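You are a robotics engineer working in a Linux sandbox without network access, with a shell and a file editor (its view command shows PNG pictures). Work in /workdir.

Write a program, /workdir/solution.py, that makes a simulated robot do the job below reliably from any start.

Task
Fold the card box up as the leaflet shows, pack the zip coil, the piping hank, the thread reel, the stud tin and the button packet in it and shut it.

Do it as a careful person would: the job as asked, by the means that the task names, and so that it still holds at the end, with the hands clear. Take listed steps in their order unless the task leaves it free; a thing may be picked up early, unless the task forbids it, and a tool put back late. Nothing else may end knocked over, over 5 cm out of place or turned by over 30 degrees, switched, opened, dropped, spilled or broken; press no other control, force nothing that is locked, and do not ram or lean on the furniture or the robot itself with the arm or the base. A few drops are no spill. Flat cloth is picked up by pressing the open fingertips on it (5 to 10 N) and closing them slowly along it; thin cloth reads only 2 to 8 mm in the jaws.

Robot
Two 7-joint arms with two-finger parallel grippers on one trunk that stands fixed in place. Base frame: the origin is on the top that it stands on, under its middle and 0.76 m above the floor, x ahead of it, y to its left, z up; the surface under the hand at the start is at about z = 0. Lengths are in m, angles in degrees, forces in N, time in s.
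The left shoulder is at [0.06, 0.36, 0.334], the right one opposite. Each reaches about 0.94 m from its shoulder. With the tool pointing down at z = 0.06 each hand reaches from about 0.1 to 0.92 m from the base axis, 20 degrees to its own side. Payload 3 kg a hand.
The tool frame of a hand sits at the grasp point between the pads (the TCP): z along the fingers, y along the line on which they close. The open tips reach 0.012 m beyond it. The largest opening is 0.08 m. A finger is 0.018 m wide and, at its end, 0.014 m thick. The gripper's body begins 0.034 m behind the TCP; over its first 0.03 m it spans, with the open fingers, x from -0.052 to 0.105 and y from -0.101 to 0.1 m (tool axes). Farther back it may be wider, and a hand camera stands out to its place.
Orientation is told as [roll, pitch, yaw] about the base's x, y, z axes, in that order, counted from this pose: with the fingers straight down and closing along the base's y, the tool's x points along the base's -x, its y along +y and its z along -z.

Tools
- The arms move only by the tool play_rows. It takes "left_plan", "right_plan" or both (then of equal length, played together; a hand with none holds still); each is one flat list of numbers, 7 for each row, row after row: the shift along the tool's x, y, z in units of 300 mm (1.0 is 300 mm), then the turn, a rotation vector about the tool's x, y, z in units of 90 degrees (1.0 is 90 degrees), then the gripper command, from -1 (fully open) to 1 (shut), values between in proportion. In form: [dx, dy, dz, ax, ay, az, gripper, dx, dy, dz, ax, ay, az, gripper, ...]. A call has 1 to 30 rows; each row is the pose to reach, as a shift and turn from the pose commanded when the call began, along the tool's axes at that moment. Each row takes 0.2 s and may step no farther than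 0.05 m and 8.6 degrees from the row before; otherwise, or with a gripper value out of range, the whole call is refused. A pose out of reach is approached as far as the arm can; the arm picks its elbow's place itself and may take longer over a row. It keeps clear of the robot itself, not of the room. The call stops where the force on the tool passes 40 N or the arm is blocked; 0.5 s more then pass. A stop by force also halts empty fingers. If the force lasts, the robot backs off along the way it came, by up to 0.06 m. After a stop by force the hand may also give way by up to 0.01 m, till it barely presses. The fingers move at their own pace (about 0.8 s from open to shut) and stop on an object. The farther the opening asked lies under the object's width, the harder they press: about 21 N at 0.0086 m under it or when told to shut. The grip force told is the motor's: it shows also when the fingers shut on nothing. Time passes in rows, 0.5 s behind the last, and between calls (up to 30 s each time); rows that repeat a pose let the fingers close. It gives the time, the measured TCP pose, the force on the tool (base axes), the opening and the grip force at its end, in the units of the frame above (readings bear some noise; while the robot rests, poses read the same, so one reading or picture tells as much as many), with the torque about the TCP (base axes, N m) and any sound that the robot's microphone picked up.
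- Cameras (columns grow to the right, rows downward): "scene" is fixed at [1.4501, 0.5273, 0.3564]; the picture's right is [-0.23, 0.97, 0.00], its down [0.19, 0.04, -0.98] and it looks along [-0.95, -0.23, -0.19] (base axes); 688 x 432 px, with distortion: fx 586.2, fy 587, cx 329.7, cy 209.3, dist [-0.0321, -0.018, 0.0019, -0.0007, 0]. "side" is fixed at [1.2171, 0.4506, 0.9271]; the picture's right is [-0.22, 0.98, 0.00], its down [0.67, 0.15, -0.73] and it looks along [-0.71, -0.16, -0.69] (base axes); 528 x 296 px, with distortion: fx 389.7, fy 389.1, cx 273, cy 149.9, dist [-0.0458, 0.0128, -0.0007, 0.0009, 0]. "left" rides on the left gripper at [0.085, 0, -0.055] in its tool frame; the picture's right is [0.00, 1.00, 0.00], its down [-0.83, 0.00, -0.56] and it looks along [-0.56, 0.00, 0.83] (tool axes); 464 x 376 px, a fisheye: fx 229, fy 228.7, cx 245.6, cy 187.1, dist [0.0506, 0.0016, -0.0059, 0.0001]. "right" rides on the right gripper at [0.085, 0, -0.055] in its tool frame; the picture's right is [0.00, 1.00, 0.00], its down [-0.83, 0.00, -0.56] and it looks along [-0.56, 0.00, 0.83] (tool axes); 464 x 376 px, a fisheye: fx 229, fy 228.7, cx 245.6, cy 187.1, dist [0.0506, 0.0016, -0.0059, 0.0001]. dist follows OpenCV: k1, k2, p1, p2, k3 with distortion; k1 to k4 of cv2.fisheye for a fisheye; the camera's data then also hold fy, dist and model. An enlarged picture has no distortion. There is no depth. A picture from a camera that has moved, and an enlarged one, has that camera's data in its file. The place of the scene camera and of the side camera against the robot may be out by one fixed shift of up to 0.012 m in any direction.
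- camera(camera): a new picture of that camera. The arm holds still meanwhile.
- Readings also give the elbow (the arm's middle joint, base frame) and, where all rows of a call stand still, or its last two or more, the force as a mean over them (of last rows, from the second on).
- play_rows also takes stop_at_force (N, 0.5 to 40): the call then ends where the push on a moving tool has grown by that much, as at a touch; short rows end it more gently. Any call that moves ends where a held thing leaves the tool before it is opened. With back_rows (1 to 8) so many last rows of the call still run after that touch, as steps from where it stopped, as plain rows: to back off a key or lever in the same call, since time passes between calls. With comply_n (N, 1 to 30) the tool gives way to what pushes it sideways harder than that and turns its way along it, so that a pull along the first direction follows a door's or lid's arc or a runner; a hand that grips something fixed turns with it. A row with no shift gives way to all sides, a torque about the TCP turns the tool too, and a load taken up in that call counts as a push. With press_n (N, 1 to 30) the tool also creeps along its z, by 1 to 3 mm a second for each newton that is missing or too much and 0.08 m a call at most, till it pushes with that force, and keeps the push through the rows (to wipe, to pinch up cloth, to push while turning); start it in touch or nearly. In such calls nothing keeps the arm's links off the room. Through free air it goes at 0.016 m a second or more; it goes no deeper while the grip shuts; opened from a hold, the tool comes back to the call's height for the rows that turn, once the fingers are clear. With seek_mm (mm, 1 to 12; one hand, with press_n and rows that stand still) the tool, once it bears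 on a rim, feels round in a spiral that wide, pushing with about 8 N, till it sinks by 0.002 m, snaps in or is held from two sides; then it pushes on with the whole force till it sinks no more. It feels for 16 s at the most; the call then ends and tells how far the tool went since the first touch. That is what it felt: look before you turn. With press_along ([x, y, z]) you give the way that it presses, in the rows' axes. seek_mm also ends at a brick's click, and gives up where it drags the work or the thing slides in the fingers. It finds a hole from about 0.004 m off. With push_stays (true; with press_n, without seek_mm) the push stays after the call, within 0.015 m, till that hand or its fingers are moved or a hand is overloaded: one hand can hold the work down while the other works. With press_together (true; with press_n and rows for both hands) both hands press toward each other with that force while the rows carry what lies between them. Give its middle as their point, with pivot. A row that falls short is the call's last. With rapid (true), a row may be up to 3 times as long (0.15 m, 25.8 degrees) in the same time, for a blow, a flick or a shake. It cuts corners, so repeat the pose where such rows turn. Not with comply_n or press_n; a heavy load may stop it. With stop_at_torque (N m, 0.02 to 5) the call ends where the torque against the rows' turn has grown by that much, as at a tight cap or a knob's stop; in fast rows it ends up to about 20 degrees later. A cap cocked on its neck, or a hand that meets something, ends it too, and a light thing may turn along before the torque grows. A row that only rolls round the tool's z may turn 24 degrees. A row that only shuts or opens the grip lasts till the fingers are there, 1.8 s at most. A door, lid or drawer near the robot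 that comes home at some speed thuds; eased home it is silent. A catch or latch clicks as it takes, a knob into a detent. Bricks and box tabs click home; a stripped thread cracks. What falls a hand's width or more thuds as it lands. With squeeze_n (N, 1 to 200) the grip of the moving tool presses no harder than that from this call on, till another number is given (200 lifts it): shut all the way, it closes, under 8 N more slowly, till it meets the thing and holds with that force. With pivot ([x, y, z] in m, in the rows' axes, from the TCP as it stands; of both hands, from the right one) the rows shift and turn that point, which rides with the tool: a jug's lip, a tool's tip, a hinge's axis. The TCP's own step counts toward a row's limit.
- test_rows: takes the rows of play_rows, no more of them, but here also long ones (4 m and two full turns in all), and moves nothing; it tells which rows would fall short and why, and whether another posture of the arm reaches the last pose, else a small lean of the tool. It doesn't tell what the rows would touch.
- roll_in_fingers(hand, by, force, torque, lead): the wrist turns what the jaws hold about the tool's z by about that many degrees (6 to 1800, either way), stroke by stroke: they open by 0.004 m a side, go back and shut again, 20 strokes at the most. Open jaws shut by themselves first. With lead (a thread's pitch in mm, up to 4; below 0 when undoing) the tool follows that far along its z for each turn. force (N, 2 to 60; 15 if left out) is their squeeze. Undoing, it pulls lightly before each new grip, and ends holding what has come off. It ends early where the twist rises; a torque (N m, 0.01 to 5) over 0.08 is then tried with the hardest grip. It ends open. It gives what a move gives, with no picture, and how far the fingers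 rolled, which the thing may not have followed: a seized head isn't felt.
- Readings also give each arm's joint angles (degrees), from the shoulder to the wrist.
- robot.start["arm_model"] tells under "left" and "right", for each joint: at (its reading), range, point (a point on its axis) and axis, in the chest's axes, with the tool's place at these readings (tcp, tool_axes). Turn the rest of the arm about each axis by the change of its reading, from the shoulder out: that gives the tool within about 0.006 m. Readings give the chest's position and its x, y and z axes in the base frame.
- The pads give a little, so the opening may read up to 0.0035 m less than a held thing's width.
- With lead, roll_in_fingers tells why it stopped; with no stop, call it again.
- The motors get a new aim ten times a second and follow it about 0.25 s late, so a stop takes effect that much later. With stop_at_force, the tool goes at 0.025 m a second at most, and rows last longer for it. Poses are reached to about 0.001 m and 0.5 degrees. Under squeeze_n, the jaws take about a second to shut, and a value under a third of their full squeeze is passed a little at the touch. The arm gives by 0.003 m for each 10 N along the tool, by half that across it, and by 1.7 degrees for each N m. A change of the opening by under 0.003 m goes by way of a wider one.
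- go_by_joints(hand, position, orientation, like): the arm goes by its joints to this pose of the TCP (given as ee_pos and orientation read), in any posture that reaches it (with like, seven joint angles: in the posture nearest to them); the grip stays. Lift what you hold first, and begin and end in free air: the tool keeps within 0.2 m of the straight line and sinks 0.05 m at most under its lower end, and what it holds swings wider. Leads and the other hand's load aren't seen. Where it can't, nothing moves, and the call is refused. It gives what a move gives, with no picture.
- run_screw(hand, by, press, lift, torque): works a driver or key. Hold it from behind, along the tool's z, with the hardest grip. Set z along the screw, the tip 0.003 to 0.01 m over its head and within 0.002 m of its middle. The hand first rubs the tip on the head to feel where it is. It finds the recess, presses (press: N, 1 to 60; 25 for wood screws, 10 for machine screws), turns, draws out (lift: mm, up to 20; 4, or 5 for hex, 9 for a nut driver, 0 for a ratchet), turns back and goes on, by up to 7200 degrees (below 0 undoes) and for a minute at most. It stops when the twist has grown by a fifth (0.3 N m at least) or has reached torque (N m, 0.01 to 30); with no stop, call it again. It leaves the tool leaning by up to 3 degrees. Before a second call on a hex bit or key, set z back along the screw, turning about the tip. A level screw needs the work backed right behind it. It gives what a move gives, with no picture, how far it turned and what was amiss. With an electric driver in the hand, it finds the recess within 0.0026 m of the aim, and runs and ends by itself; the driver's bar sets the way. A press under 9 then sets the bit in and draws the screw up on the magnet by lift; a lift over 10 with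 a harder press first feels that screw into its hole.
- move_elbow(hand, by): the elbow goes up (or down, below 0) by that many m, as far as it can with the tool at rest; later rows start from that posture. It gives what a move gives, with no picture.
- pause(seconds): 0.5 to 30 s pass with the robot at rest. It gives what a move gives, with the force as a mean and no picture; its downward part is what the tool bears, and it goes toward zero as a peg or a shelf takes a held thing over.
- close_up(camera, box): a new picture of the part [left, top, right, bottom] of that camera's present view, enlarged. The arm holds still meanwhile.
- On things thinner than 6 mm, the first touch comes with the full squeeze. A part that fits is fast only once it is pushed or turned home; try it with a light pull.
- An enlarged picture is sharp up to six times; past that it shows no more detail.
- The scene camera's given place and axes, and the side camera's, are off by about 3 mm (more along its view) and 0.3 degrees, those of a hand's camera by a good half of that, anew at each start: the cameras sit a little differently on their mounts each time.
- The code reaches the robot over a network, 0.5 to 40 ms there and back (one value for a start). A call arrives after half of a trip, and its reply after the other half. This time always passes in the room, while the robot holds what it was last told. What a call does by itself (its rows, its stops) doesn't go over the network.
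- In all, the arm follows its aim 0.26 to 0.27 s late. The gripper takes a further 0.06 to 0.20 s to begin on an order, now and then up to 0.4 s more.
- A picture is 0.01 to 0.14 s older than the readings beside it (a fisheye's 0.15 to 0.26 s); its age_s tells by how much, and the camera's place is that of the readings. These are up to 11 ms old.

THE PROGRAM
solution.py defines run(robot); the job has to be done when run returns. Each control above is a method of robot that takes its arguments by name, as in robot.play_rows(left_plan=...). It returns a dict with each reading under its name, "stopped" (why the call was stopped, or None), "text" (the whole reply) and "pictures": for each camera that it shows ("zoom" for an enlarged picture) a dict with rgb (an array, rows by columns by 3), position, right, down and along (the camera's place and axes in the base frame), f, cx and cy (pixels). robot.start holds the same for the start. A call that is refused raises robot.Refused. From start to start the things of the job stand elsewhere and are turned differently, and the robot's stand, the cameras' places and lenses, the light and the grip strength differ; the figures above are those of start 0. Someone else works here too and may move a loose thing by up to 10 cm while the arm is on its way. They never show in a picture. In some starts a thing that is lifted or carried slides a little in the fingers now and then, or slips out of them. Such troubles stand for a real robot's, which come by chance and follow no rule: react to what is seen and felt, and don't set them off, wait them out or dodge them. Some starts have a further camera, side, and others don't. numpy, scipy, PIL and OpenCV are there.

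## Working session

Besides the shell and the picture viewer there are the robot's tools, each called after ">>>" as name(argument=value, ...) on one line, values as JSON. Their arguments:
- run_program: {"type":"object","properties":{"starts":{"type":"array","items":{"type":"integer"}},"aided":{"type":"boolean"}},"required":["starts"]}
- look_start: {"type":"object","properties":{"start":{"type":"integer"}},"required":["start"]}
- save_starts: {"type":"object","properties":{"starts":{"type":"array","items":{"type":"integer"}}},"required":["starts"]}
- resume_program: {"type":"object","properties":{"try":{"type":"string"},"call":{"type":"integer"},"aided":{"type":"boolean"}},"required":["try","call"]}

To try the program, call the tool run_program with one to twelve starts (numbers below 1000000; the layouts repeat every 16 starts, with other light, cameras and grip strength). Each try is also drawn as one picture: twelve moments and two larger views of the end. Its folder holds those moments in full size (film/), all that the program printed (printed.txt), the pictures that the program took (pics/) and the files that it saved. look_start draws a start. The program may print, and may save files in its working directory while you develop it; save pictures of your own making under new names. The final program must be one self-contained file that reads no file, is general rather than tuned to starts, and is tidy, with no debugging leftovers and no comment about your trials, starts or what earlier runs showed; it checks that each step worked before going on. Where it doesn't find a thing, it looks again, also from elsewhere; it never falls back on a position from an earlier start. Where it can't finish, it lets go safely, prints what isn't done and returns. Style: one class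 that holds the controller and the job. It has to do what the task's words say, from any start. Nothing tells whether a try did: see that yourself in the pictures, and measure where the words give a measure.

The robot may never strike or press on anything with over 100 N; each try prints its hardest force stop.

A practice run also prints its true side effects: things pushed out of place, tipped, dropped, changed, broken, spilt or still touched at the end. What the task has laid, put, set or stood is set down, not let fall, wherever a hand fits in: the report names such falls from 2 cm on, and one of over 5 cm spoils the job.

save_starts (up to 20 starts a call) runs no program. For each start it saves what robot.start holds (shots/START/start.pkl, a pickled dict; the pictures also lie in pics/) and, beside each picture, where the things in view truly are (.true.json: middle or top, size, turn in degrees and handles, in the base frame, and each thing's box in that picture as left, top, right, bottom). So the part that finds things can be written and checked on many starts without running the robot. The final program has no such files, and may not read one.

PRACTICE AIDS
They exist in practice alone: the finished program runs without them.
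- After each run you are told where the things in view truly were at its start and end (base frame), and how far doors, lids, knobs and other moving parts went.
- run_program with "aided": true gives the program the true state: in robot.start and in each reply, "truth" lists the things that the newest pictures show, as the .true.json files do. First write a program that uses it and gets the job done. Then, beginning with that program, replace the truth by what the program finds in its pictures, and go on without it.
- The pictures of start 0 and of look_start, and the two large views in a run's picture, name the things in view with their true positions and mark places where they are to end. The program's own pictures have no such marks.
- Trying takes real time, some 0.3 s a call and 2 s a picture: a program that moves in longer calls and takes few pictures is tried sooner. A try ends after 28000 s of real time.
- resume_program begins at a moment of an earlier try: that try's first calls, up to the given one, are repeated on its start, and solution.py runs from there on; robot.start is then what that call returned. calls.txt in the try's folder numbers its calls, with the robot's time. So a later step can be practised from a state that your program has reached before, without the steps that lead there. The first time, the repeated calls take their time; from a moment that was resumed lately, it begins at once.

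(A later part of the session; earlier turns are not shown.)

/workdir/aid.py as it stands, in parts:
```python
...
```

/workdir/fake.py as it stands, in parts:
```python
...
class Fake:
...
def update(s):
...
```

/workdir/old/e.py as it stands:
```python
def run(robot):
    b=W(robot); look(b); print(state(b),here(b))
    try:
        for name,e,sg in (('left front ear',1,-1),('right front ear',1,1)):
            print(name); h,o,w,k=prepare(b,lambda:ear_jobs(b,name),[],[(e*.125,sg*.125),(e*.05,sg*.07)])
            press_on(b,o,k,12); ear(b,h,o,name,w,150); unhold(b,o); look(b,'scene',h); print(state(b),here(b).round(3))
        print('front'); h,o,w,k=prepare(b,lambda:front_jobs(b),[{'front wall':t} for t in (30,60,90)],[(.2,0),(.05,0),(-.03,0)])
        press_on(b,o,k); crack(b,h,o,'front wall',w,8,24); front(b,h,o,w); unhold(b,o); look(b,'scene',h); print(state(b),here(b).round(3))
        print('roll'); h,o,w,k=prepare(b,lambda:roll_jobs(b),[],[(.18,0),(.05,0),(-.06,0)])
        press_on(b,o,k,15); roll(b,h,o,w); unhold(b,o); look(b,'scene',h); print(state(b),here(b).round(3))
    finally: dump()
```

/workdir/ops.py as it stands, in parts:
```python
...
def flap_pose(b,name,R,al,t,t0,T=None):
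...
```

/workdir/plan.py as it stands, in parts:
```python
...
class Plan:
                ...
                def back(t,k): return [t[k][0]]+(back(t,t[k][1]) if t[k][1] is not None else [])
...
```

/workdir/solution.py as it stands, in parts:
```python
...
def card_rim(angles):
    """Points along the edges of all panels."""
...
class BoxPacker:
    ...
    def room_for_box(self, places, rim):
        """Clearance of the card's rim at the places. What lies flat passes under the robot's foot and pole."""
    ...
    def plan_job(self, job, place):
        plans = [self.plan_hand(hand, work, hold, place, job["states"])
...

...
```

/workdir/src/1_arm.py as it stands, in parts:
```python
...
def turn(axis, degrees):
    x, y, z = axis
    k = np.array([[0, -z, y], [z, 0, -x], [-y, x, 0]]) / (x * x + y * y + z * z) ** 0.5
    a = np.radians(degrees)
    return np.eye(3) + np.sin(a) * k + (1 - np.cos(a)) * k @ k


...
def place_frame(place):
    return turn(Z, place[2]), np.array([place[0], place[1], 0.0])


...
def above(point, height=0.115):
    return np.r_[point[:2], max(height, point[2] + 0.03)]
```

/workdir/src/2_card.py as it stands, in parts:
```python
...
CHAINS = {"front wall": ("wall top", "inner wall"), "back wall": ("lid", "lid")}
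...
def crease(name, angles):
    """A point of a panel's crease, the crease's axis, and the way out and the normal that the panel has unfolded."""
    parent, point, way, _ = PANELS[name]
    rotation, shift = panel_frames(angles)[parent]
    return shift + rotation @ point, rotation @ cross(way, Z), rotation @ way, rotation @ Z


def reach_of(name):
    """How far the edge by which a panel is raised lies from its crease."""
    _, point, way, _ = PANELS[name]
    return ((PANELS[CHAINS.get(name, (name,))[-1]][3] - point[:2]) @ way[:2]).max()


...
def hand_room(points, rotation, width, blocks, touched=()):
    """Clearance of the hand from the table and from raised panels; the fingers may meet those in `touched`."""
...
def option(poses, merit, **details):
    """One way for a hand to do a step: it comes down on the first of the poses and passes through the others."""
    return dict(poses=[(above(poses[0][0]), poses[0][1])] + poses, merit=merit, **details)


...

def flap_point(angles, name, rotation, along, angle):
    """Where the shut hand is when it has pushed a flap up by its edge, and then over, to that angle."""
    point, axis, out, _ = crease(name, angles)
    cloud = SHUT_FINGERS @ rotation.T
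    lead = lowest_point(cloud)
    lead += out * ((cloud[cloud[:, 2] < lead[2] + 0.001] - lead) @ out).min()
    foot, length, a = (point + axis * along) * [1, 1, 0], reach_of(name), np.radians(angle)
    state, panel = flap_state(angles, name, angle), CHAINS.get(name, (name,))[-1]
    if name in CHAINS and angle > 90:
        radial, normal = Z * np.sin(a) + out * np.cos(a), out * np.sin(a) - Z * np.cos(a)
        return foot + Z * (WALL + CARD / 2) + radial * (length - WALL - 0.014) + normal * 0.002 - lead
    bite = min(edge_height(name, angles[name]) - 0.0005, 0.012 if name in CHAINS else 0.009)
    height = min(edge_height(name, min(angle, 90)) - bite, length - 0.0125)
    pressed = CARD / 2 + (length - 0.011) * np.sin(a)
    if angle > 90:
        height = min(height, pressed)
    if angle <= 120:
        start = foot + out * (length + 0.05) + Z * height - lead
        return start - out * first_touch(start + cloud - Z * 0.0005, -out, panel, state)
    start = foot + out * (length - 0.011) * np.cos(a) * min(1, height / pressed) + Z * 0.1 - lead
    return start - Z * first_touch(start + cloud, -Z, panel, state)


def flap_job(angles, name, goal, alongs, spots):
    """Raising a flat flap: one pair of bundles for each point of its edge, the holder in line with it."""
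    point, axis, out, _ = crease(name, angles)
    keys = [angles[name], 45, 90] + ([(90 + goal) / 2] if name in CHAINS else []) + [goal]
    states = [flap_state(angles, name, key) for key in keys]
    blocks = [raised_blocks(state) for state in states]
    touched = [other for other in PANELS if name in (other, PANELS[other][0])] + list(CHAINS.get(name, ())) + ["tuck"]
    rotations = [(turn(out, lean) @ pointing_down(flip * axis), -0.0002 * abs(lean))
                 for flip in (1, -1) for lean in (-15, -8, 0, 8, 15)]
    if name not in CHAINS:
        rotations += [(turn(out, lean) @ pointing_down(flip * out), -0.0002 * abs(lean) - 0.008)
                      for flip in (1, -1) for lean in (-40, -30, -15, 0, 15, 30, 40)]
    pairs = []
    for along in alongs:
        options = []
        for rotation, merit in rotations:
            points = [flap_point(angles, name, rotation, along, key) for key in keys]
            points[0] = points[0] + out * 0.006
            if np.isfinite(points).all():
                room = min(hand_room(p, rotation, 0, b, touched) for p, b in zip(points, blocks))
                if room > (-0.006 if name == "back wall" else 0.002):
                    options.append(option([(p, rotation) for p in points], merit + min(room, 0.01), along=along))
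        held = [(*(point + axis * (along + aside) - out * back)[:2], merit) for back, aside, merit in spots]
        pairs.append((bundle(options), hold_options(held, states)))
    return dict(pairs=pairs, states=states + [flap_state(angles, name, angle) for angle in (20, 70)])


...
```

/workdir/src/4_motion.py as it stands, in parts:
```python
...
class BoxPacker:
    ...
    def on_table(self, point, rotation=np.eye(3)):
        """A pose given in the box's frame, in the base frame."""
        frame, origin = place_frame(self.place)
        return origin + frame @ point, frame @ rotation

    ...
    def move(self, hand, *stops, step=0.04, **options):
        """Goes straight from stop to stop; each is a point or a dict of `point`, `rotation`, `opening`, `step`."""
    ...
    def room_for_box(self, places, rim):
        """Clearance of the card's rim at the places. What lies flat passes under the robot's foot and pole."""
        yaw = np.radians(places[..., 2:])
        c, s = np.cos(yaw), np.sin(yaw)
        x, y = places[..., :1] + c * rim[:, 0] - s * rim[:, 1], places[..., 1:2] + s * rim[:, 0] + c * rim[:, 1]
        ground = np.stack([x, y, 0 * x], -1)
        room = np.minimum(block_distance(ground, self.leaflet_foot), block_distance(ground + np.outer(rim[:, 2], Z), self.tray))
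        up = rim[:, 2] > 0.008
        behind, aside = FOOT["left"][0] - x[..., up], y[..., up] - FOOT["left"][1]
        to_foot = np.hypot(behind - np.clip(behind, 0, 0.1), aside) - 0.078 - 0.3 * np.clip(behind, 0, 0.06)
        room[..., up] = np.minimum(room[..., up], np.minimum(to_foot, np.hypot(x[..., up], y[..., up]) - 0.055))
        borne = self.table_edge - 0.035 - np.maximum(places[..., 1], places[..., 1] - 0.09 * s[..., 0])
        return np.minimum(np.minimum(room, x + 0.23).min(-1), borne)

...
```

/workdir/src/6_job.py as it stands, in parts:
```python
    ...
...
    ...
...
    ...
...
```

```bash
                 for work, hold in job["pairs"] for hand in job.get("hands", HANDS)]
        return max((p for p in plans if p and p["clear"] > 0), key=lambda p: p["score"], default=None)

    def plan_alone(self, options, width=0.0, hands=HANDS):
        """The best way for one hand to follow one of the options, which are given in the base frame."""
        frame, origin = place_frame(self.place)
        local = [dict(o, poses=[(frame.T @ (p - origin), frame.T @ r) for p, r in o["poses"]]) for o in options]
        return self.plan_job(dict(pairs=[(bundle(local, width), None)], states=[self.angles], hands=hands), self.place)

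    # ------------------------------------------------------------------------------------------------------ travel

    def room_in_passing(self, hand, joints, blocks, other=None):
        spheres, tool = arm_spheres(hand, joints), joint_frames(hand, joints)[:, 7]
        room = self.room_for_arm(hand, spheres, ())
        if other is not None:
            room = np.minimum(room, sphere_gap(spheres, RADII, arm_spheres(OTHER[hand], other), RADII))
        tips = tip_spheres(tool[:, :3, 3], tool[:, :3, :3], self.opening[hand])
        centres, radii = np.concatenate([spheres[:, WRIST], tips], 1), np.r_[RADII[WRIST], np.full(4, 0.016)]
        room = np.minimum(room, np.minimum(self.room_for_spheres(tips, 0.016), (centres[..., 2] - radii).min(-1) - 0.045))
        for block in blocks:
            room = np.minimum(room, (block_distance(centres, block) - radii).min(-1) - 0.01)
        return room

    def route(self, hand, start, goal, other, tries, direct=True):
        """Postures by way of which an arm gets to a goal, found by growing a tree from either end."""
        blocks, (low, high) = self.card_blocks(self.place, [self.angles]), LIMITS[hand]
        ends = self.room_in_passing(hand, np.array([start, goal]), blocks, other)

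        def free(a, b):
            line = np.linspace(a, b, int(np.abs(b - a).max() / 0.06) + 2)
            need = np.minimum(ends[0] + 0.03 * np.abs(line - start).max(1), ends[1] + 0.03 * np.abs(line - goal).max(1))
            return (self.room_in_passing(hand, line, blocks, other) > np.minimum(need - 0.002, 0.012)).all()

        if ends[1] < -0.01:
            return None
        if direct and free(start, goal):
            return [goal]
        trees = [[[start]], [[goal]]]
        for attempt in range(tries):
            grown, met = trees[attempt % 2], trees[1 - attempt % 2]
            wish = start + (goal - start) * self.random.uniform(-0.1, 1.1) + self.random.normal(0, 0.25 + 0.002 * attempt, 7)
            wish = np.clip(wish, low + 0.1, high - 0.1)
            branch = min(grown, key=lambda b: norm(b[-1] - wish))
            node = branch[-1] + (wish - branch[-1]) * min(1, 0.6 / np.abs(wish - branch[-1]).max())
            if abs(node[1]) < 0.12 or not free(branch[-1], node):
                continue
            grown.append(branch + [node])
            nearest = min(met, key=lambda b: norm(b[-1] - node))
            if free(node, nearest[-1]):
                path = (grown[-1] + nearest[::-1])[::-1 if attempt % 2 else 1]
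                kept = [0] if direct else [0, 1]
                while kept[-1] < len(path) - 1:
                    at = kept[-1]
                    kept.append(next(k for k in range(len(path) - 1, at, -1) if k == at + 1 or free(path[at], path[k])))
                return [path[k] for k in kept[1:]]
        return None

    @staticmethod
    def legs(hand, start, goal):
        """Splits a move by joints so that the tool keeps near a straight line in each leg."""
        for count in itertools.count(1):
            track = joint_frames(hand, np.linspace(start, goal, 8 * count + 1))[:, 7, :3, 3]
            parts = [track[8 * i:8 * i + 9] for i in range(count)]
            if all(norm(p - np.linspace(p[0], p[-1], 9)).max() < 0.12 and p[:, 2].min() > p[[0, -1], 2].min() - 0.03 for p in parts):
                break
        choices = [[start + (goal - start) * (i + d) / count for d in (0, -0.15, 0.15, -0.3, 0.3)] for i in range(1, count)]
        return [next((q for q in c if abs(q[1]) > 0.1), c[0]) for c in choices] + [goal]

    def travel(self, hand, route):
        """Follows a route by joints; where the arm refuses or strays, it finds a new one from there."""
        goal = route[-1]
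        for _ in range(6):
            starts, direct = [self.joints(hand)] + route, True
            for posture in [q for a, b in zip(starts, route) if np.abs(b - a).max() > 0.01 for q in self.legs(hand, a, b)]:
                tool = joint_frames(hand, posture)[7]
                try:
                    reply = self.call("go_by_joints", hand=hand, position=tool[:3, 3].tolist(),
                                      orientation=Rotation.from_matrix(tool[:3, :3] @ DOWN).as_euler("xyz", degrees=True).tolist(),
                                      like=(SIGNS[hand] * (np.degrees(posture) - OFFSETS)).tolist())
                except self.robot.Refused:
                    direct = False
                    break
                self.aim[hand] = self.pose(hand) if reply["stopped"] else (tool[:3, 3], tool[:3, :3])
                if reply["stopped"] or (posture is not goal and np.abs(self.joints(hand) - posture).max() > 0.2):
                    break
            else:
                return True
            route = self.route(hand, self.joints(hand), goal, self.joints(OTHER[hand]), 300, direct)
            if route is None:
                break
        return False

    def take_postures(self, goals):
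        """Brings both arms to their postures, one after the other, parking one or both on the way if need be."""
        orders = [[(a, goals[a]), (OTHER[a], goals[OTHER[a]])] for a in HANDS]
        orders += [[(a, q), (OTHER[a], goals[OTHER[a]]), (a, goals[a])] for a in HANDS for q in PARKED[a]]
        orders += [[(a, PARKED[a][0]), (OTHER[a], PARKED[OTHER[a]][0])] + order for a in HANDS for order in orders[:2]]
        for tries, order in itertools.product((0, 40, 250), orders):
            at, routes = {hand: self.joints(hand) for hand in HANDS}, []
            for hand, goal in order:
                routes.append(self.route(hand, at[hand], goal, at[OTHER[hand]], tries))
                at[hand] = goal
                if routes[-1] is None:
                    break
            else:
                return all(self.travel(hand, route) for (hand, _), route in zip(order, routes))
        return False

    # --------------------------------------------------------------------------------------------- placing the box

    def box_ways(self):
        """The cost of sliding the box to each place of the lattice, and a function that gives the way there."""
        rim, nodes = card_rim(self.angles), LATTICE.reshape(-1, 3)
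        room = np.concatenate([self.room_for_box(part, rim) for part in np.array_split(nodes, 20)])
        least = min(self.room_for_box(self.place, rim) - 0.004, 0.002)
        toll = np.where(room > least, 1 + 300 * np.maximum(0.012 - room, 0), np.inf)
        grid, links = np.arange(len(nodes)).reshape(LATTICE.shape[:3]), []
        for step in [s for s in itertools.product((-1, 0, 1), repeat=3) if s > (0, 0, 0)]:
            a, b = (grid[tuple(slice(max(k * d, 0), n + min(k * d, 0)) for d, n in zip(step, grid.shape))].ravel() for k in (1, -1))
            cost = place_span(nodes[a], nodes[b]) * (toll[a] + toll[b]) / 2
            links.append(np.c_[a, b, cost][np.isfinite(cost)])
        near = np.flatnonzero((place_span(nodes, self.place) < 0.03) & np.isfinite(toll))
        links.append(np.c_[np.full(len(near), len(nodes)), near, (place_span(nodes[near], self.place) + 1e-6) * toll[near]])
        a, b, cost = np.vstack(links).T
        graph = sparse.csr_matrix((cost, (a.astype(int), b.astype(int))), shape=(len(nodes) + 1,) * 2)
        costs, previous = dijkstra(graph, directed=False, indices=len(nodes), return_predecessors=True)

        def way_to(node):
            way = []
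            while node != len(nodes):
                way, node = [nodes[node]] + way, previous[node]
            way, kept = np.array([self.place] + way), [0]
            rooms = np.minimum(self.room_for_box(way, rim), 0.011) - 0.001
            while kept[-1] < len(way) - 1:
                at = kept[-1]
                kept.append(next(k for k in range(len(way) - 1, at, -1) if k == at + 1 or (
                    self.room_for_box(place_line(way[at], way[k], 0.012), rim) > np.interp(
                        np.linspace(at, k, len(place_line(way[at], way[k], 0.012))), np.arange(len(way)), rooms)).all()))
            return np.vstack([way[:1]] + [place_line(way[a], way[b], 0.03)[1:] for a, b in zip(kept, kept[1:])])

        return costs[:-1], way_to

    def ease(self, job, places):
        """A quick guess at how well the arms can do a job at the places."""
        work, hold = job["pairs"][len(job["pairs"]) // 2]
        spots = [b["points"][:, 1:, :2].mean(0) for b in (work, hold or work)]
        yaw = np.radians(places[:, 2:])
        spots = [np.stack([places[:, :1] + np.cos(yaw) * s[:, 0] - np.sin(yaw) * s[:, 1],
                           places[:, 1:2] + np.sin(yaw) * s[:, 0] + np.cos(yaw) * s[:, 1], 0 * yaw * s[:, 0]], -1) for s in spots]
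        to_foot = [norm(s - FOOT["left"]).min(1) for s in spots]
        free = sum(np.minimum(block_distance(s, self.leaflet_foot).min(1), 0.1) for s in spots)
        leftwards = (spots[0].mean(1) - spots[1].mean(1)) @ (0.5, 0.85, 0)
        return 0.5 * free + np.max([np.minimum(to_foot[a], 0.32) + np.minimum(to_foot[1 - a], 0.22) + 0.25 * s * leftwards
                                    for a, s in ((0, 1), (1, -1))], 0)

    def find_place(self, job, rim, ahead):
        """The way to a place where the job, and if possible the jobs ahead, can be done with room to spare."""
        costs, way_to = self.box_ways()
        nodes = np.flatnonzero(np.isfinite(costs))
        room = np.concatenate([self.room_for_box(part, rim) for part in np.array_split(LATTICE.reshape(-1, 3)[nodes], 20)])
        nodes, room = nodes[room > 0.007], room[room > 0.007]
        places = LATTICE.reshape(-1, 3)[nodes]
        promise = self.ease(job, places) + sum(0.5 * self.ease(j, places) for j in ahead) + np.minimum(room, 0.025) - 0.12 * costs[nodes]
        best, best_worth = None, 0.0
        for attempt in range(min(90, len(places))):
            i = promise.argmax()
            span = place_span(places, places[i])
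            promise -= np.where(span < 0.03, 1, 0.02 * np.exp(-span / 0.08))
            plan = self.plan_job(job, places[i])
            worth = plan and min(plan["clear"], room[i], 0.012) * (1 + sum(self.plan_job(j, places[i]) is not None for j in ahead))
            if plan and worth > best_worth:
                best, best_worth = nodes[i], worth
            if best_worth >= np.interp(attempt, [0, 12, 30, 60], [0.011 * (1 + len(ahead)), 0.011, 0.008, 0.004]):
                break
        return None if best is None else way_to(best)

    def slide_box(self, way):
        """Slides the box along a way, in as many grips as that takes."""
        for _ in range(6):
            grips = grip_options(self.angles)
            for count in sorted({len(way), 2 * len(way) // 3 + 1, len(way) // 3 + 1, 3, 2} & set(range(2, len(way) + 1)))[::-1]:
                frames = [place_frame(place) for place in way[:count]]
                plan = self.plan_alone([option([(o + f @ g["pose"][0], f @ g["pose"][1]) for f, o in frames], g["merit"], grip=g)
                                        for g in grips], 0.04)
                if plan:
                    break
            else:
                return
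            if not self.take_postures(plan["postures"]):
                continue
            if not self.confirm_place():
                return
            self.drag(plan["hand"], plan["work"]["grip"], way[1:count])
            self.locate_box()
            way = np.vstack([self.place, way[count:]])
            if len(way) == 1:
                return

    def drag(self, hand, grip, places):
        point, rotation = self.on_table(*grip["pose"])
        self.move(hand, dict(point=above(point), rotation=rotation, opening=grip["width"]), squeeze_n=200)
        if grip["panel"] == "floor":
            self.move(hand, point + Z * 0.012, dict(point=point + Z * 0.001, step=0.004), dict(point=point - Z * 0.002, step=0.001))
            self.push(hand, -Z, 6, 0.001)
            self.grip(hand, SLOT_SPAN - 0.008, 6, squeeze_n=12)
            held = abs(self.readings[f"{hand}_grip_width"] - SLOT_SPAN) < 0.003
        else:
            self.move(hand, point, step=0.02)
            self.grip(hand, 0, 5, squeeze_n=15)
            held = self.readings[f"{hand}_grip_width"] > 0.001
        if held:
            sunk = self.aim[hand][0] - point
            self.move(hand, *[dict(point=o + f @ grip["pose"][0] + sunk, rotation=f @ grip["pose"][1])
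                              for f, o in map(place_frame, places)], step=0.014)
            self.place = places[-1].copy()
        self.grip(hand, grip["width"], 3, squeeze_n=200)
        self.rise(hand)

    def stage(self, make_job, ahead=()):
        """Brings the box and both arms to where a job can be done, and gives the plan for it."""
        for attempt in range(8):
            job = make_job()
            rim = np.unique(np.vstack([card_rim(state) for state in job["states"] + [self.angles]]).round(4), axis=0)
            plan = self.plan_job(job, self.place) if self.room_for_box(self.place, rim) > 0.001 else None
            if plan is None or plan["clear"] < (0.005 if attempt == 0 else 0.001):
                way = self.find_place(job, rim, [make() for make in ahead] if attempt == 0 else [])
                if way is not None:
                    self.slide_box(way)
                    continue
            if plan and self.take_postures(plan["postures"]) and self.confirm_place():
                return plan
        raise RuntimeError("no place was found at which both hands reach the box")

E
cat > src/6_job.py <<'E'
    # ----------------------------------------------------------------------------------------------------- folding

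    def hold_down(self, plan, newtons):
        hand = OTHER[plan["hand"]]
        point, rotation = self.on_table(*plan["hold"]["poses"][1])
        self.move(hand, dict(point=above(point), rotation=rotation, opening=0), point + Z * 0.015,
                  dict(point=point + Z * 0.002, step=0.005), dict(point=point - Z * newtons / 8000, step=0.0012), squeeze_n=200)
        return self.push(hand, -Z, newtons, 0.0008)

    def poke(self, hand, point, rotation, out, newtons):
        """Sets the fingers against a flap's edge with a force; gives how far the aim then lies from `point`."""
        start = point + out * 0.005
        self.move(hand, dict(point=np.r_[start[:2], self.aim[hand][0][2]], rotation=rotation, opening=0), start + Z * 0.008,
                  dict(point=point + out * 0.004, step=0.003), squeeze_n=200)
        self.move(hand, self.aim[hand][0] + Z * (point - self.pose(hand)[0])[2] - out * 0.005, step=0.0008)
        self.push(hand, -out, newtons, 0.0005)
        return self.aim[hand][0] - point

    def sweep_flap(self, plan, name, angles, newtons):
        """Pokes a flap's edge and takes it through the angles; gives the points that the hand passed."""
        hand, rotation = plan["hand"], plan["work"]["poses"][0][1]
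        out, facing = place_frame(self.place)[0] @ crease(name, self.angles)[2], self.on_table(Z, rotation)[1]
        points = [self.on_table(flap_point(self.angles, name, rotation, plan["work"]["along"], a))[0] for a in angles]
        offset = self.poke(hand, points[0], facing, out, newtons)
        points = [p + offset * np.interp(a, [64, 90], [1, 0]) - out * np.interp(a - angles[0], [0, 20, 35, 60], [0, 0.0015, 0.0015, 0])
                  for p, a in zip(points, angles)]
        self.move(hand, *points[1:], step=0.012)
        return points, out

    def fold_flap(self, name, goal, make_job, ahead=()):
        """Breaks a flat flap's crease with a small lift, then gets behind its edge and folds it over."""
        plan = self.stage(make_job, ahead)
        hand, long = plan["hand"], name in CHAINS
        self.hold_down(plan, 25)
        for _ in range(3):
            if edge_height(name, self.angles[name]) > 0.0046:
                break
            _, out = self.sweep_flap(plan, name, np.arange(self.angles[name], 27 if long else 31, 1.5 if long else 3), 11 * (WALL / reach_of(name)) ** 0.45)
            self.move(hand, self.aim[hand][0] + out * (0.02 + 0.1 * reach_of(name) * long), step=0.008)
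            self.measure([name], [hand])
        start = self.angles[name]
        angles = np.r_[np.arange(start, 64, 3.5), np.arange(max(64, start + 3), goal, 6), goal]
        points, out = self.sweep_flap(plan, name, angles, 6 * (start < 25) * (WALL / reach_of(name)) ** 0.45)
        self.peak(plan)
        back = [p for p, a in zip(points, angles) if a > 55][::-2]
        self.move(hand, *back, back[-1] + out * (0.03 if long else 0.008), above(back[-1] + out * (0.05 if long else 0.008)))
        self.rise(OTHER[hand])
        self.measure([name, *CHAINS.get(name, ())])

    def fold_ear(self, name, goal, ahead=()):
        plan = self.stage(lambda: ear_job(self.angles, name, goal), ahead)
        hand, work = plan["hand"], plan["work"]
        self.hold_down(plan, 18)
        angles = np.r_[np.arange(self.angles[name], goal, 8), goal]
        points = [self.on_table(ear_point(self.angles, name, work["poses"][0][1], work["height"], a))[0] for a in angles]
        start, rotation = self.on_table(*work["poses"][1])
        self.move(hand, dict(point=above(start), rotation=rotation, opening=0), dict(point=start, step=0.025), *points, step=0.03)
        self.peak(plan)
        back = [p for p, a in zip(points, angles) if a > 55][::-2]
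        self.move(hand, *back, above(back[-1]))
        self.rise(OTHER[hand])
        self.measure([name, PANELS[name][0]])

    def roll_front(self):
        plan = self.stage(lambda: roll_job(self.angles))
        hand, along, rotation = plan["hand"], plan["work"]["along"], self.on_table(*plan["work"]["poses"][0])[1]
        self.hold_down(plan, 18)
        path = [dict(point=self.on_table(point)[0], opening=width) for point, width in roll_path(along)]
        self.move(hand, dict(path[0], point=above(path[0]["point"]), rotation=rotation), path[0], step=0.025, squeeze_n=200)
        for part in (path[1:7], path[7:9], path[9:10], path[10:11], path[11:]):
            self.move(hand, *part, step=0.005)
            self.peak(plan)
        for widths in ((0.03, 0.025, 0.02), (0.016, 0.012), (0.008, 0.004, 0)):
            self.play(hand, [(self.on_table(np.array([0.0885 - max(w, 0.01) / 2, along, 0.026]))[0], rotation, w) for w in widths for _ in (0, 1)])
            self.peak(plan)
        self.grip(hand, 0.03, 3)
        self.rise(hand)
        self.rise(OTHER[hand])
        self.measure(["front wall", "wall top", "inner wall"])

    def side_job(self, name, goal):
        spots = [(back, aside, -0.3 * abs(aside) - 0.03 * back) for back in (0.1, 0.135, 0.168) for aside in (0,)]
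        return lambda: flap_job(self.angles, name, goal, (-0.055, 0, 0.055), spots)

    def wing_job(self, name, goal):
        spots = [(back, aside, -0.3 * abs(aside) - 0.03 * back) for back in (0.1, 0.13, 0.16) for aside in (-0.015, 0, 0.015)]
        return lambda: flap_job(self.angles, name, goal, (0,), spots)

    def tuck_job(self, goal):
        spots = [(back, 0, -0.03 * back) for back in (0.09, 0.115, 0.14)]
        return lambda: flap_job(self.angles, "tuck", goal, (-0.05, 0, 0.05), spots)

    def wall_job(self, name, goal):
        backs = (0.105, 0.125) if name == "front wall" else (0.115, 0.135)
        spots = [(back, aside, -0.2 * abs(aside) - 0.1 * (back - 0.1)) for back in backs for aside in (-0.02, 0, 0.02)]
        return lambda: flap_job(self.angles, name, goal, (0,), spots)


E
cat > src/9_run.py <<'E'
def run(robot):
    BoxPacker(robot).run()
E
cat > aid.py <<'E'
import json, time
NAMES = {n: 'card box ' + n.replace('wing', 'lid wing') for n in PANELS}
class Aided(BoxPacker):
    def __init__(s, robot):
        s.T = {}; s.log = []; s.t0 = time.process_time(); super().__init__(robot); s.note(robot.start); s.table_edge = .43; s.set_tray((.68, .25), 0)
    def note(s, r):
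        s.log.append({k: v for k, v in r.items() if k.startswith(('left_', 'right_')) or k == 'time'})
        tr = r.get('truth')
        for t in (tr['things'] if isinstance(tr, dict) else tr or []): s.T[t['name']] = t
        for l in r.get('text', '').split('\n'):
            if 'out of reach' in l or 'heard' in l or 'sound' in l: print('!!', l[:170])
        if r.get('stopped'): print('STOP', r['stopped'][:110])
    def call(s, control, **k):
        try: r = super().call(control, **k)
        except s.robot.Refused as e: print('REFUSED', control, str(e)[:80]); raise
        s.note(r); return r
    def set_tray(s, c, yaw): s.tray = (turn(Z, yaw), np.array([*c[:2], 0.]), np.array([-.08, -.135, -.05]), np.array([.08, .135, .033]))
    def set_leaf(s, c, yaw):
        a = np.radians(yaw); e = np.array([np.cos(a), np.sin(a), 0]); n = np.array([np.sin(a), -np.cos(a), 0]); up = Z*np.cos(.52)-n*np.sin(.52); o = np.array([*c[:2], 0])+n*.0965
        s.leaflet = (np.stack([e, up, np.cross(e, up)], 1), o, np.array([-.21, 0, -.004]), np.array([.21, .305, .004]))
        s.leaflet_foot = (np.stack([e, -n, Z], 1), o, np.array([-.21, 0, -1]), np.array([.21, .19, 1]))
    def truth(s):
        b = s.T['card box']; yaw = b['yaw']-90; ref = 0 if s.place is None else s.place[2]
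        A = {n: s.T[m]['now'] for n in PANELS for m in (NAMES[n], NAMES[n]+' flap') if m in s.T and 'now' in s.T[m]}
        return np.array([*b['centre'][:2], (yaw-ref+180) % 360-180+ref]), A
    def update(s):
        if 'leaflet' in s.T: s.set_leaf(s.T['leaflet']['centre'], s.T['leaflet']['yaw'])
        if 'notions tray' in s.T: s.set_tray(s.T['notions tray']['centre'], s.T['notions tray']['yaw'])
        s.place, A = s.truth(); s.angles.update(A)
    def look(s, *cams):
        for c in cams or ('scene',): s.call('camera', camera=c)
    def state(s, A=None): return ' '.join('%s:%.0f' % (''.join(w[0] for w in n.split()).upper() if ' ' in n else n, a) for n, a in (A or s.angles).items() if abs(a) > 1)
    def locate_box(s): s.look(); s.update(); print('   at', s.place.round(3))
    def confirm_place(s): return True
    def measure(s, names, hands=('scene',)): s.look(*hands); s.update(); print('   t=%.0f cpu=%.0f' % (s.readings['time'], time.process_time()-s.t0), s.state(), s.place.round(3))
    def peak(s, plan):
        s.look(plan['hand']); F = place_frame(s.place)[0].T; h = plan['hand']
        print('   peak F', (F@s.force(h)).round(1), 'H', (F@s.force(OTHER[h])).round(1), 'w', s.readings[h+'_grip_width'], s.state(s.truth()[1]))
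    def stage(s, *a):
        p = super().stage(*a); ori = lambda R: Rotation.from_matrix(R@DOWN).as_euler('xyz', degrees=True).round()
        print('  %s works, clear %.3f' % (p['hand'], p['clear']), ori(p['work']['poses'][1][1]), *(('hold', p['hold']['poses'][1][0].round(3), ori(p['hold']['poses'][1][1])) if p['hold'] else ())); return p
    def slide_box(s, way): print('  slide', way[0].round(3), '->', way[-1].round(3), 'cpu=%.0f' % (time.process_time()-s.t0)); super().slide_box(way)
def run(robot):
    b = Aided(robot)
    try: b.locate_box(); print(b.state()); job(b)
    finally: json.dump(b.log, open('log.json', 'w'))
E
cat > mk.sh <<'E'
#!/bin/sh
cat src/[1-8]*.py aid.py "$1" > solution.py
E
cat > e.py <<'E'
def job(b):
    for n in ('left side', 'right side'):
        if b.angles[n] < 55: print(n); b.fold_flap(n, 148, b.side_job(n, 148), [b.side_job('right side', 148)] if n == 'left side' else [])
    for n in ('left front ear', 'right front ear'):
        if b.angles[n] < 55: print(n); b.fold_ear(n, 150, [lambda: ear_job(b.angles, 'right front ear', 150)] if n[0] == 'l' else [])
    if b.angles['front wall'] < 30: print('front'); b.fold_flap('front wall', 190, b.wall_job('front wall', 190), [lambda: roll_job(b.angles)])
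    if b.angles['inner wall'] < 80: print('roll'); b.roll_front()
    if not FULL: return
    for n in ('left back ear', 'right back ear'): print(n); b.fold_ear(n, 150)
    for n in ('left wing', 'right wing'): print(n); b.fold_flap(n, 170, b.wing_job(n, 170))
    print('tuck'); b.fold_flap('tuck', 170, b.tuck_job(170))
    print('back'); b.fold_flap('back wall', 140, b.wall_job('back wall', 140))
FULL = False
E
cat > fake.py <<'E'
"""python3 fake.py N : dry-runs solution.py (kinematics only)"""
import pickle,json,glob,sys,time,numpy as np
import solution as S
from solution import Rotation as Rot
def o2R(o): return Rot.from_euler('xyz',o,degrees=True).as_matrix()@S.DOWN
class Fake:
    class Refused(Exception): pass
    def __init__(s,i):
        s.start=pickle.load(open(f'shots/{i}/start.pkl','rb')); T={}
        for f in glob.glob(f'shots/{i}/pics/*.true.json'):
            for t in json.load(open(f))['things']: T[t['name']]=t
        s.start['truth']=list(T.values()); s.st={k:v for k,v in s.start.items() if k!='truth'}; s.st['stopped']=None; s.st['text']=''; s.n=0
    def go_by_joints(s,hand,position,orientation,like=None):
        s.st['time']+=1.2+np.abs(np.array(like)-s.st[hand+'_joint angles']).max()/45
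        s.st.update({hand+'_ee_pos':position,hand+'_orientation':orientation,hand+'_joint angles':like}); return dict(s.st)
    def play_rows(s,**k):
        for h in S.HANDS:
            if h+'_plan' not in k: continue
            rows=np.array(k[h+'_plan']).reshape(-1,7); assert 0<len(rows)<=30 and np.isfinite(rows).all() and np.abs(rows[:,6]).max()<=1
            d=np.diff(np.vstack([np.zeros(7),rows]),axis=0); assert np.linalg.norm(d[:,:3],axis=1).max()*.3<=.05 and np.linalg.norm(d[:,3:6],axis=1).max()*90<=8.6,'step too long'
            p=np.array(s.st[h+'_ee_pos']); R=o2R(s.st[h+'_orientation']); q=np.radians(S.SIGNS[h]*s.st[h+'_joint angles']+S.OFFSETS)[None]
            for r in rows[(len(rows)-1)%3::3]:
                P=p+R@r[:3]*.3; Q=R@Rot.from_rotvec(r[3:6]*np.pi/2).as_matrix(); q,e=S.follow(h,q,P[None],Q[None])
            if e>.002 or (q<S.LIMITS[h][0]).any() or (q>S.LIMITS[h][1]).any(): print('FAKE out of reach',h,e,np.degrees(q).round())
            w=(1-rows[-1,6])*.04; w=.074 if abs(w-.066)<1e-6 else max(w,.003)
            s.st.update({h+'_ee_pos':P.tolist(),h+'_orientation':Rot.from_matrix(Q@S.DOWN).as_euler('xyz',degrees=True).tolist(),h+'_joint angles':S.SIGNS[h]*(np.degrees(q[0])-S.OFFSETS),h+'_grip_width':w})
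        s.st['time']+=len(rows)*.2+.5; return dict(s.st)
    def camera(s,**k): return dict(s.st)
    close_up=pause=camera
A=S.Aided; up=A.update
def update(s):
    if s.place is None: up(s)
A.update=update; A.peak=lambda s,p:None; A.push=lambda s,*a:True
def measure(s,names,hands=None):
    n=names[0]
    if hands: s.angles[n]=8; return
    if n=='front wall' and s.angles[n]>30: s.angles.update({k:90 for k in ('front wall','wall top','inner wall','left side','right side','left front ear','right front ear')})
    else: s.angles.update({'front wall':{n:44,'wall top':44,'inner wall':10},'back wall':{n:44,'lid':22}}.get(n,{n:72 if 'side' in n else 80}))
    print('   t=%.0f cpu=%.0f'%(s.readings['time'],time.process_time()-s.t0),s.place.round(3))
A.measure=measure
if __name__=='__main__':
    S.FULL=True; S.run(Fake(int(sys.argv[1])))
E
./mk.sh e.py; export OMP_NUM_THREADS=1 OPENBLAS_NUM_THREADS=1; time python3 fake.py 0
```

```text
   at [ 0.252  0.255 -3.   ]

left side
  right works, clear 0.012 [ 0.  0. 90.] hold [0.055 0.066 0.018] [ 0. 35. 45.]
   t=29 cpu=2 [ 0.252  0.255 -3.   ]
right side
  slide [ 0.252  0.255 -3.   ] -> [  0.27    0.355 -12.   ] cpu=7
   at [  0.27    0.355 -12.   ]
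  left works, clear 0.018 [-15.   0. -90.] hold [ 0.055 -0.062  0.018] [  0. -20.  90.]
   t=73 cpu=9 [  0.27    0.355 -12.   ]
left front ear
  slide [  0.27    0.355 -12.   ] -> [  0.345   0.25  -96.   ] cpu=13
   at [  0.345   0.25  -96.   ]
  right works, clear 0.018 [  0.   0. 135.] hold [-0.113 -0.004  0.018] [  0. -20. -60.]
   t=105 cpu=14 [  0.345   0.25  -96.   ]
right front ear
  right works, clear 0.016 [  0.   0. 180.] hold [-0.111 -0.     0.018] [  0. -20.   0.]
   t=121 cpu=15 [  0.345   0.25  -96.   ]
frontTraceback (most recent call last):
  File "/workdir/solution.py", line 1056, in run
    try: b.locate_box(); print(b.state()); job(b)
                                           ~~~^^^
  File "/workdir/solution.py", line 1063, in job
    if b.angles['front wall'] < 30: print('front'); b.fold_flap('front wall', 190, b.wall_job('front wall', 190), [lambda: roll_job(b.angles)])
                                                    ~~~~~~~~~~~^^^^^^^^^^^^^^^^^^^^^^^^^^^^^^^^^^^^^^^^^^^^^^^^^^^^^^^^^^^^^^^^^^^^^^^^^^^^^^^^
  File "/workdir/solution.py", line 945, in fold_flap
    plan = self.stage(make_job, ahead)
  File "/workdir/solution.py", line 1051, in stage
    p = super().stage(*a); ori = lambda R: Rotation.from_matrix(R@DOWN).as_euler('xyz', degrees=True).round()
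  File "/workdir/solution.py", line 912, in stage
    raise RuntimeError("no place was found at which both hands reach the box")
RuntimeError: no place was found at which both hands reach the box

During handling of the above exception, another exception occurred:

Traceback (most recent call last):
  File "/workdir/fake.py", line 42, in <module>
    S.FULL=True; S.run(Fake(int(sys.argv[1])))
                 ~~~~~^^^^^^^^^^^^^^^^^^^^^^^^
  File "/workdir/solution.py", line 1057, in run
    finally: json.dump(b.log, open('log.json', 'w'))
             ~~~~~~~~~^^^^^^^^^^^^^^^^^^^^^^^^^^^^^^
TypeError: Object of type ndarray is not JSON serializable

real	0m59.068s
user	0m51.591s
sys	0m6.384s
```

```bash
cd /workdir && sed -i "s/json.dump(b.log, open('log.json', 'w'))/json.dump(b.log, open('log.json', 'w'), default=list)/" aid.py && ./mk.sh e.py && cat > scan.py <<'E'
"""scan.py start angles job yaws"""
import sys
from solution import *
from fake import Fake
b=Aided(Fake(int(sys.argv[1]))); b.update(); b.angles.update(eval(sys.argv[2])); J=eval(sys.argv[3]); J=J() if callable(J) else J; print([(len(w['options']),h and len(h['options'])) for w,h in J['pairs']])
P=np.vstack([card_rim(s) for s in J['states']+[b.angles]]); yaws=eval(sys.argv[4]); xs=(.38,.33,.28,.23); ys=(.40,.34,.28,.22,.16)
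print('     '+'|'.join('%-24s'%y for y in yaws))
for x in xs:
    row=[]
    for yaw in yaws:
        c=''
        for y in ys:
            X_=np.array([x,y,yaw]); r=b.plan_job(J,X_)
            c+='%2s%s%s '%('%.0f'%(r['clear']*1e3) if r else '-',r['hand'][0] if r else ' ','*' if b.room_for_box(X_,P)<.005 else ' ')
        row.append(c[:-1])
    print('%.2f '%x+'|'.join(row))
E
export OMP_NUM_THREADS=1; A="{'left side':70,'right side':70,'left front ear':80,'right front ear':80}"; time python3 scan.py 0 "$A" "b.wall_job('front wall',190)" "(-120,-90,-60,-30,0,30,60)"
```

```text
[(10, 24)]
     -120                    |-90                     |-60                     |-30                     |0                       |30                      |60                      
0.38  - *  - *  - *  - *  - *| - *  - *  - *  - *  - *| - *  - *  - *  - *  - *| - *  - *  - *  - *  - *| - *  - *  - *  - *  - *| - *  - *  - *  - *  - *| - *  - *  - *  - *  - *
0.33  - *  - *  - *  - *  - *| - *  - *  -    -    - *| - *  - *  - *  - *  - *| - *  - *  - *  - *  - *| - *  - *  - *  - *  - *| - *  - *  - *  - *  - *| - *  - *  - *  - *  - *
0.28  - *  - *  - *  - *  - *| - *  - *  -    -    - *| - *  - *  - *  -    - *| - *  - *  - *  - *  - *| - *  - *  - *  - *  - *| - *  - *  - *  - *  - *| - *  - *  - *  - *  - *
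0.23  - *  - *  - *  - *  - *| - *  - *  - *  - *  - *| - *  - *  - *  - *  - *| - *  - *  -    -    - *| - *  -    - *  - *  -  | - *  - *  - *  - *  - *| - *  - *  - *  - *  - *
real	0m4.687s
user	0m4.299s
sys	0m0.369s
```

```bash
cd /workdir && python3 - <<'E'
s=open('src/2_card.py').read()
s=s.replace('''def flap_point(angles, name, rotation, along, angle):
    """Where the shut hand is when it has pushed a flap up by its edge, and then over, to that angle."""
    point, axis, out, _ = crease(name, angles)
''','''def flap_pose(angles, name, style, angle):
    """The pose of the shut hand when it has pushed a flap up by its edge, and then over, to that angle."""
    point, axis, out, _ = crease(name, angles)
    rotation, along = turn(axis, -style["lean"] * np.interp(angle, [45, 110], [0, 1])) @ style["upright"], style["along"]
''')
s=s.replace("normal * 0.002 - lead\n","normal * 0.002 - lead, rotation\n")
s=s.replace("-out, panel, state)\n","-out, panel, state), rotation\n").replace("-Z, panel, state)\n","-Z, panel, state), rotation\n")
a=s.index("        for rotation, merit in rotations:\n            points = [flap_point"); b=s.index("        held = [")
s=s[:a]+'''        for (upright, merit), lean in itertools.product(rotations, (15, 32) if name in CHAINS else (0,)):
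            style = dict(upright=upright, along=along, lean=lean)
            poses = [flap_pose(angles, name, style, key) for key in keys]
            poses[0] = poses[0][0] + out * 0.006, poses[0][1]
            if np.isfinite([p for p, _ in poses]).all():
                room = min(hand_room(*pose, 0, b, touched) for pose, b in zip(poses, blocks))
                if room > (-0.006 if name == "back wall" else 0.002):
                    options.append(option(poses, merit + min(room, 0.01), style=style))
'''+s[b:]
open('src/2_card.py','w').write(s)
s=open('src/6_job.py').read()
a=s.index("    def sweep_flap("); b=s.index("    def fold_flap(")
s=s[:a]+'''    def sweep_flap(self, plan, name, angles, newtons):
        """Pokes a flap's edge and takes it through the angles; gives the stops that the hand passed."""
        hand, out = plan["hand"], place_frame(self.place)[0] @ crease(name, self.angles)[2]
        poses = [self.on_table(*flap_pose(self.angles, name, plan["work"]["style"], angle)) for angle in angles]
        offset = self.poke(hand, *poses[0], out, newtons)
        stops = [dict(point=p + offset * np.interp(a, [64, 90], [1, 0]) - out * np.interp(a - angles[0], [0, 20, 35, 60], [0, 0.0015, 0.0015, 0]),
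                      rotation=r) for (p, r), a in zip(poses, angles)]
        self.move(hand, *stops[1:], step=0.012)
        return stops, out

'''+s[b:]
s=s.replace('''        points, out = self.sweep_flap(plan, name, angles, 6''','''        stops, out = self.sweep_flap(plan, name, angles, 6''')
s=s.replace('''        back = [p for p, a in zip(points, angles) if a > 55][::-2]
        self.move(hand, *back, back[-1] + out * (0.03 if long else 0.008), above(back[-1] + out * (0.05 if long else 0.008)))
''','''        back = [stop for stop, angle in zip(stops, angles) if angle > 55][::-2]
        clear = back[-1]["point"] + out * (0.3 * reach_of(name) if long else 0.008)
        self.move(hand, *back, clear, above(clear))
''')
s=s.replace("backs = (0.105, 0.125) if name == \"front wall\" else (0.115, 0.135)","backs = (0.115, 0.13, 0.145)")
open('src/6_job.py','w').write(s)
E
./mk.sh e.py; export OMP_NUM_THREADS=1; A="{'left side':70,'right side':70,'left front ear':80,'right front ear':80}"; time python3 scan.py 0 "$A" "b.wall_job('front wall',185)" "(-120,-90,-60,-30,0,30,60)"
```

```text
[(20, 34)]
     -120                    |-90                     |-60                     |-30                     |0                       |30                      |60                      
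0.38  - * 18r* 18r*  3r*  - *| - * 18r*  9r*  2r*  - *| - *  - * 16r* 10l*  - *| - *  - *  - *  - * 18l*| - *  - *  - *  - *  - *|18l* 18l*  - *  - *  - *|18l* 18l* 18l*  - *  - *
0.33  - * 17r* 18r*  1r*  - *| - * 10r*  3r   -    - *| - *  0r*  - *  5l*  - *| - *  - *  - *  - * 11l*| - *  - *  - *  - *  - *| 8l*  7l*  - *  - *  - *|18l* 18l*  - *  - *  - *
0.28  - *  0r*  8r*  - *  - *| - * 14r*  -    -    - *| - *  - *  - *  -    - *| - *  - *  - *  4l* 11l*| - *  - *  - *  - *  - *| - *  - *  7l*  3l*  - *| 2l* 15l* 18l* 14l* 11l*
0.23  - *  - *  - *  - *  - *| - *  - *  - *  - *  - *| - *  - *  - *  - *  - *| - *  - *  -    -    5l*| - *  -    - *  - *  4l | - *  - *  - * 17l* 13l*| - *  5l*  - *  - *  - *
real	0m7.526s
user	0m7.020s
sys	0m0.489s
```

```bash
cd /workdir && python3 - <<'E'
s=open('src/6_job.py').read()
s=s.replace("backs = (0.115, 0.13, 0.145)","backs = (0.125, 0.145, 0.16)").replace("-0.1 * (back - 0.1)) for back","-0.1 * (back - 0.1)) for back").replace("return lambda: flap_job(self.angles, name, goal, (0,), spots)\n\n\n","return lambda: flap_job(self.angles, name, goal, (-0.055, 0, 0.055), spots)\n\n\n")
open('src/6_job.py','w').write(s)
s=open('src/2_card.py').read()
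s=s.replace("(15, 32) if name in CHAINS","(0, 15, 32) if name in CHAINS")
open('src/2_card.py','w').write(s)
s=open('src/4_motion.py').read()
s=s.replace("self.table_edge - 0.035 - np.maximum(places[..., 1], places[..., 1] - 0.09 * s[..., 0])","self.table_edge - 0.02 - np.maximum(places[..., 1] + 0.01, places[..., 1] - 0.08 * s[..., 0])")
open('src/4_motion.py','w').write(s)
E
./mk.sh e.py; export OMP_NUM_THREADS=1; A="{'left side':70,'right side':70,'left front ear':80,'right front ear':80}"; time python3 scan.py 0 "$A" "b.wall_job('front wall',185)" "(-120,-90,-60,-30,0,30,60)"; sed -i "s/190/185/g" e.py; ./mk.sh e.py; time python3 fake.py 0
```

```text
[(30, 10), (30, 75), (30, 10)]
     -120                    |-90                     |-60                     |-30                     |0                       |30                      |60                      
0.38  - * 17r* 18r*  3r*  - *| - * 18r* 10r*  2l*  - *| - *  1r* 17r* 10l* 12l*| - *  - *  - * 18r* 18l*| - *  - *  - *  - *  - *|18l* 18l*  5l*  - *  - *|18l* 18l* 18l* 18l* 18l*
0.33  - * 18r* 18r*  3r*  - *| - * 18r*  3r   2l   - *| - *  2r*  4r*  6l*  6l*| - *  - *  - *  6l* 16l*| - *  - *  - *  - *  2l*|17l* 11l*  1l*  - *  - *|18l* 18l* 18l* 18l* 16l*
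0.28  - * 17r* 14r*  3r*  - *| - * 18r*  3r   -    - *| - *  - *  - *  9l   - *| - *  - *  - *  6l* 11l*| - *  - *  - *  - *  7l*| 6l*  9l*  7l*  3l*  7r*|13l* 14l* 18l* 14l* 14l*
0.23  - *  - *  3r*  - *  - *| - *  - *  - *  - *  - *| - *  - *  - *  - *  - *| - *  - *  -    -    8l*| - *  -    - *  8l*  4l | - *  - *  8l* 17l* 17l*| - *  1l* 15l* 14l* 11r*
   at [ 0.252  0.255 -3.   ]

left side
  right works, clear 0.012 [ 0.  0. 90.] hold [0.055 0.066 0.018] [ 0. 35. 45.]
   t=29 cpu=1 [ 0.252  0.255 -3.   ]
right side
  slide [ 0.252  0.255 -3.   ] -> [ 0.27  0.37 -6.  ] cpu=4
   at [ 0.27  0.37 -6.  ]
  left works, clear 0.018 [-15.   0. -90.] hold [ 0.055 -0.062  0.018] [  0. -20.  90.]
   t=76 cpu=5 [ 0.27  0.37 -6.  ]
left front ear
  slide [ 0.27  0.37 -6.  ] -> [  0.345   0.25  -96.   ] cpu=9
   at [  0.345   0.25  -96.   ]
  right works, clear 0.018 [  0.   0. 135.] hold [-0.113 -0.004  0.018] [  0. -20. -60.]
   t=108 cpu=9 [  0.345   0.25  -96.   ]
right front ear
  right works, clear 0.016 [  0.   0. 180.] hold [-0.111 -0.     0.018] [  0. -20.   0.]
   t=125 cpu=10 [  0.345   0.25  -96.   ]
front
  slide [  0.345   0.25  -96.   ] -> [  0.345   0.295 -96.   ] cpu=15
   at [  0.345   0.295 -96.   ]
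  right works, clear 0.013 [  0.   0. 180.] hold [-0.069 -0.     0.018] [  0. -20.   0.]
   t=170 cpu=17 [  0.345   0.295 -96.   ]
roll
  right works, clear 0.018 [ 0.  0. 90.] hold [-0.111 -0.     0.018] [  0. -20.   0.]
   t=198 cpu=17 [  0.345   0.295 -96.   ]
left back ear
  slide [  0.345   0.295 -96.   ] -> [ 0.33  0.37 78.  ] cpu=21
FAKE out of reach left [0.00187878] [[ -10.  -11.   16. -175.  -61.  178.   80.]]
   at [ 0.33  0.37 78.  ]
  left works, clear 0.010 [  0. -15. 135.] hold [-0.166  0.07   0.018] [  0. -20.   0.]
   t=234 cpu=22 [ 0.33  0.37 78.  ]
right back ear
  slide [ 0.33  0.37 78.  ] -> [  0.345   0.175 -12.   ] cpu=27
   at [  0.345   0.175 -12.   ]
  left works, clear 0.005 [   0.  -30. -135.] hold [-0.17  -0.07   0.015] [0. 0. 0.]
FAKE out of reach left [0.00546119] [[  34.  -29.  -54. -175.  -51.  118.  176.]]
   t=272 cpu=28 [  0.345   0.175 -12.   ]
left wing
  slide [  0.345   0.175 -12.   ] -> [ 0.3   0.37 84.  ] cpu=31
   at [ 0.3   0.37 84.  ]
  left works, clear 0.011 [ 0.  0. 90.] hold [-0.235  0.061  0.018] [  0. -20. -45.]
   t=325 cpu=32 [ 0.3   0.37 84.  ]
right wing
  slide [ 0.3   0.37 84.  ] -> [ 0.315  0.37  90.   ] cpu=40
   at [ 0.315  0.37  90.   ]
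  right works, clear 0.004 [ -8.   0. -90.] hold [-0.253 -0.06   0.018] [  0. -20.  90.]
   t=365 cpu=41 [ 0.315  0.37  90.   ]
tuck
real	0m21.508s
user	0m20.493s
sys	0m0.980s
Traceback (most recent call last):
  File "/workdir/fake.py", line 42, in <module>
    S.FULL=True; S.run(Fake(int(sys.argv[1])))
                 ~~~~~^^^^^^^^^^^^^^^^^^^^^^^^
  File "/workdir/solution.py", line 1058, in run
    try: b.locate_box(); print(b.state()); job(b)
                                           ~~~^^^
  File "/workdir/solution.py", line 1070, in job
    print('tuck'); b.fold_flap('tuck', 170, b.tuck_job(170))
                   ~~~~~~~~~~~^^^^^^^^^^^^^^^^^^^^^^^^^^^^^^
  File "/workdir/solution.py", line 946, in fold_flap
    plan = self.stage(make_job, ahead)
  File "/workdir/solution.py", line 1053, in stage
    p = super().stage(*a); ori = lambda R: Rotation.from_matrix(R@DOWN).as_euler('xyz', degrees=True).round()
  File "/workdir/solution.py", line 914, in stage
    raise RuntimeError("no place was found at which both hands reach the box")
RuntimeError: no place was found at which both hands reach the box

real	1m30.868s
user	1m23.696s
sys	0m7.136s
```

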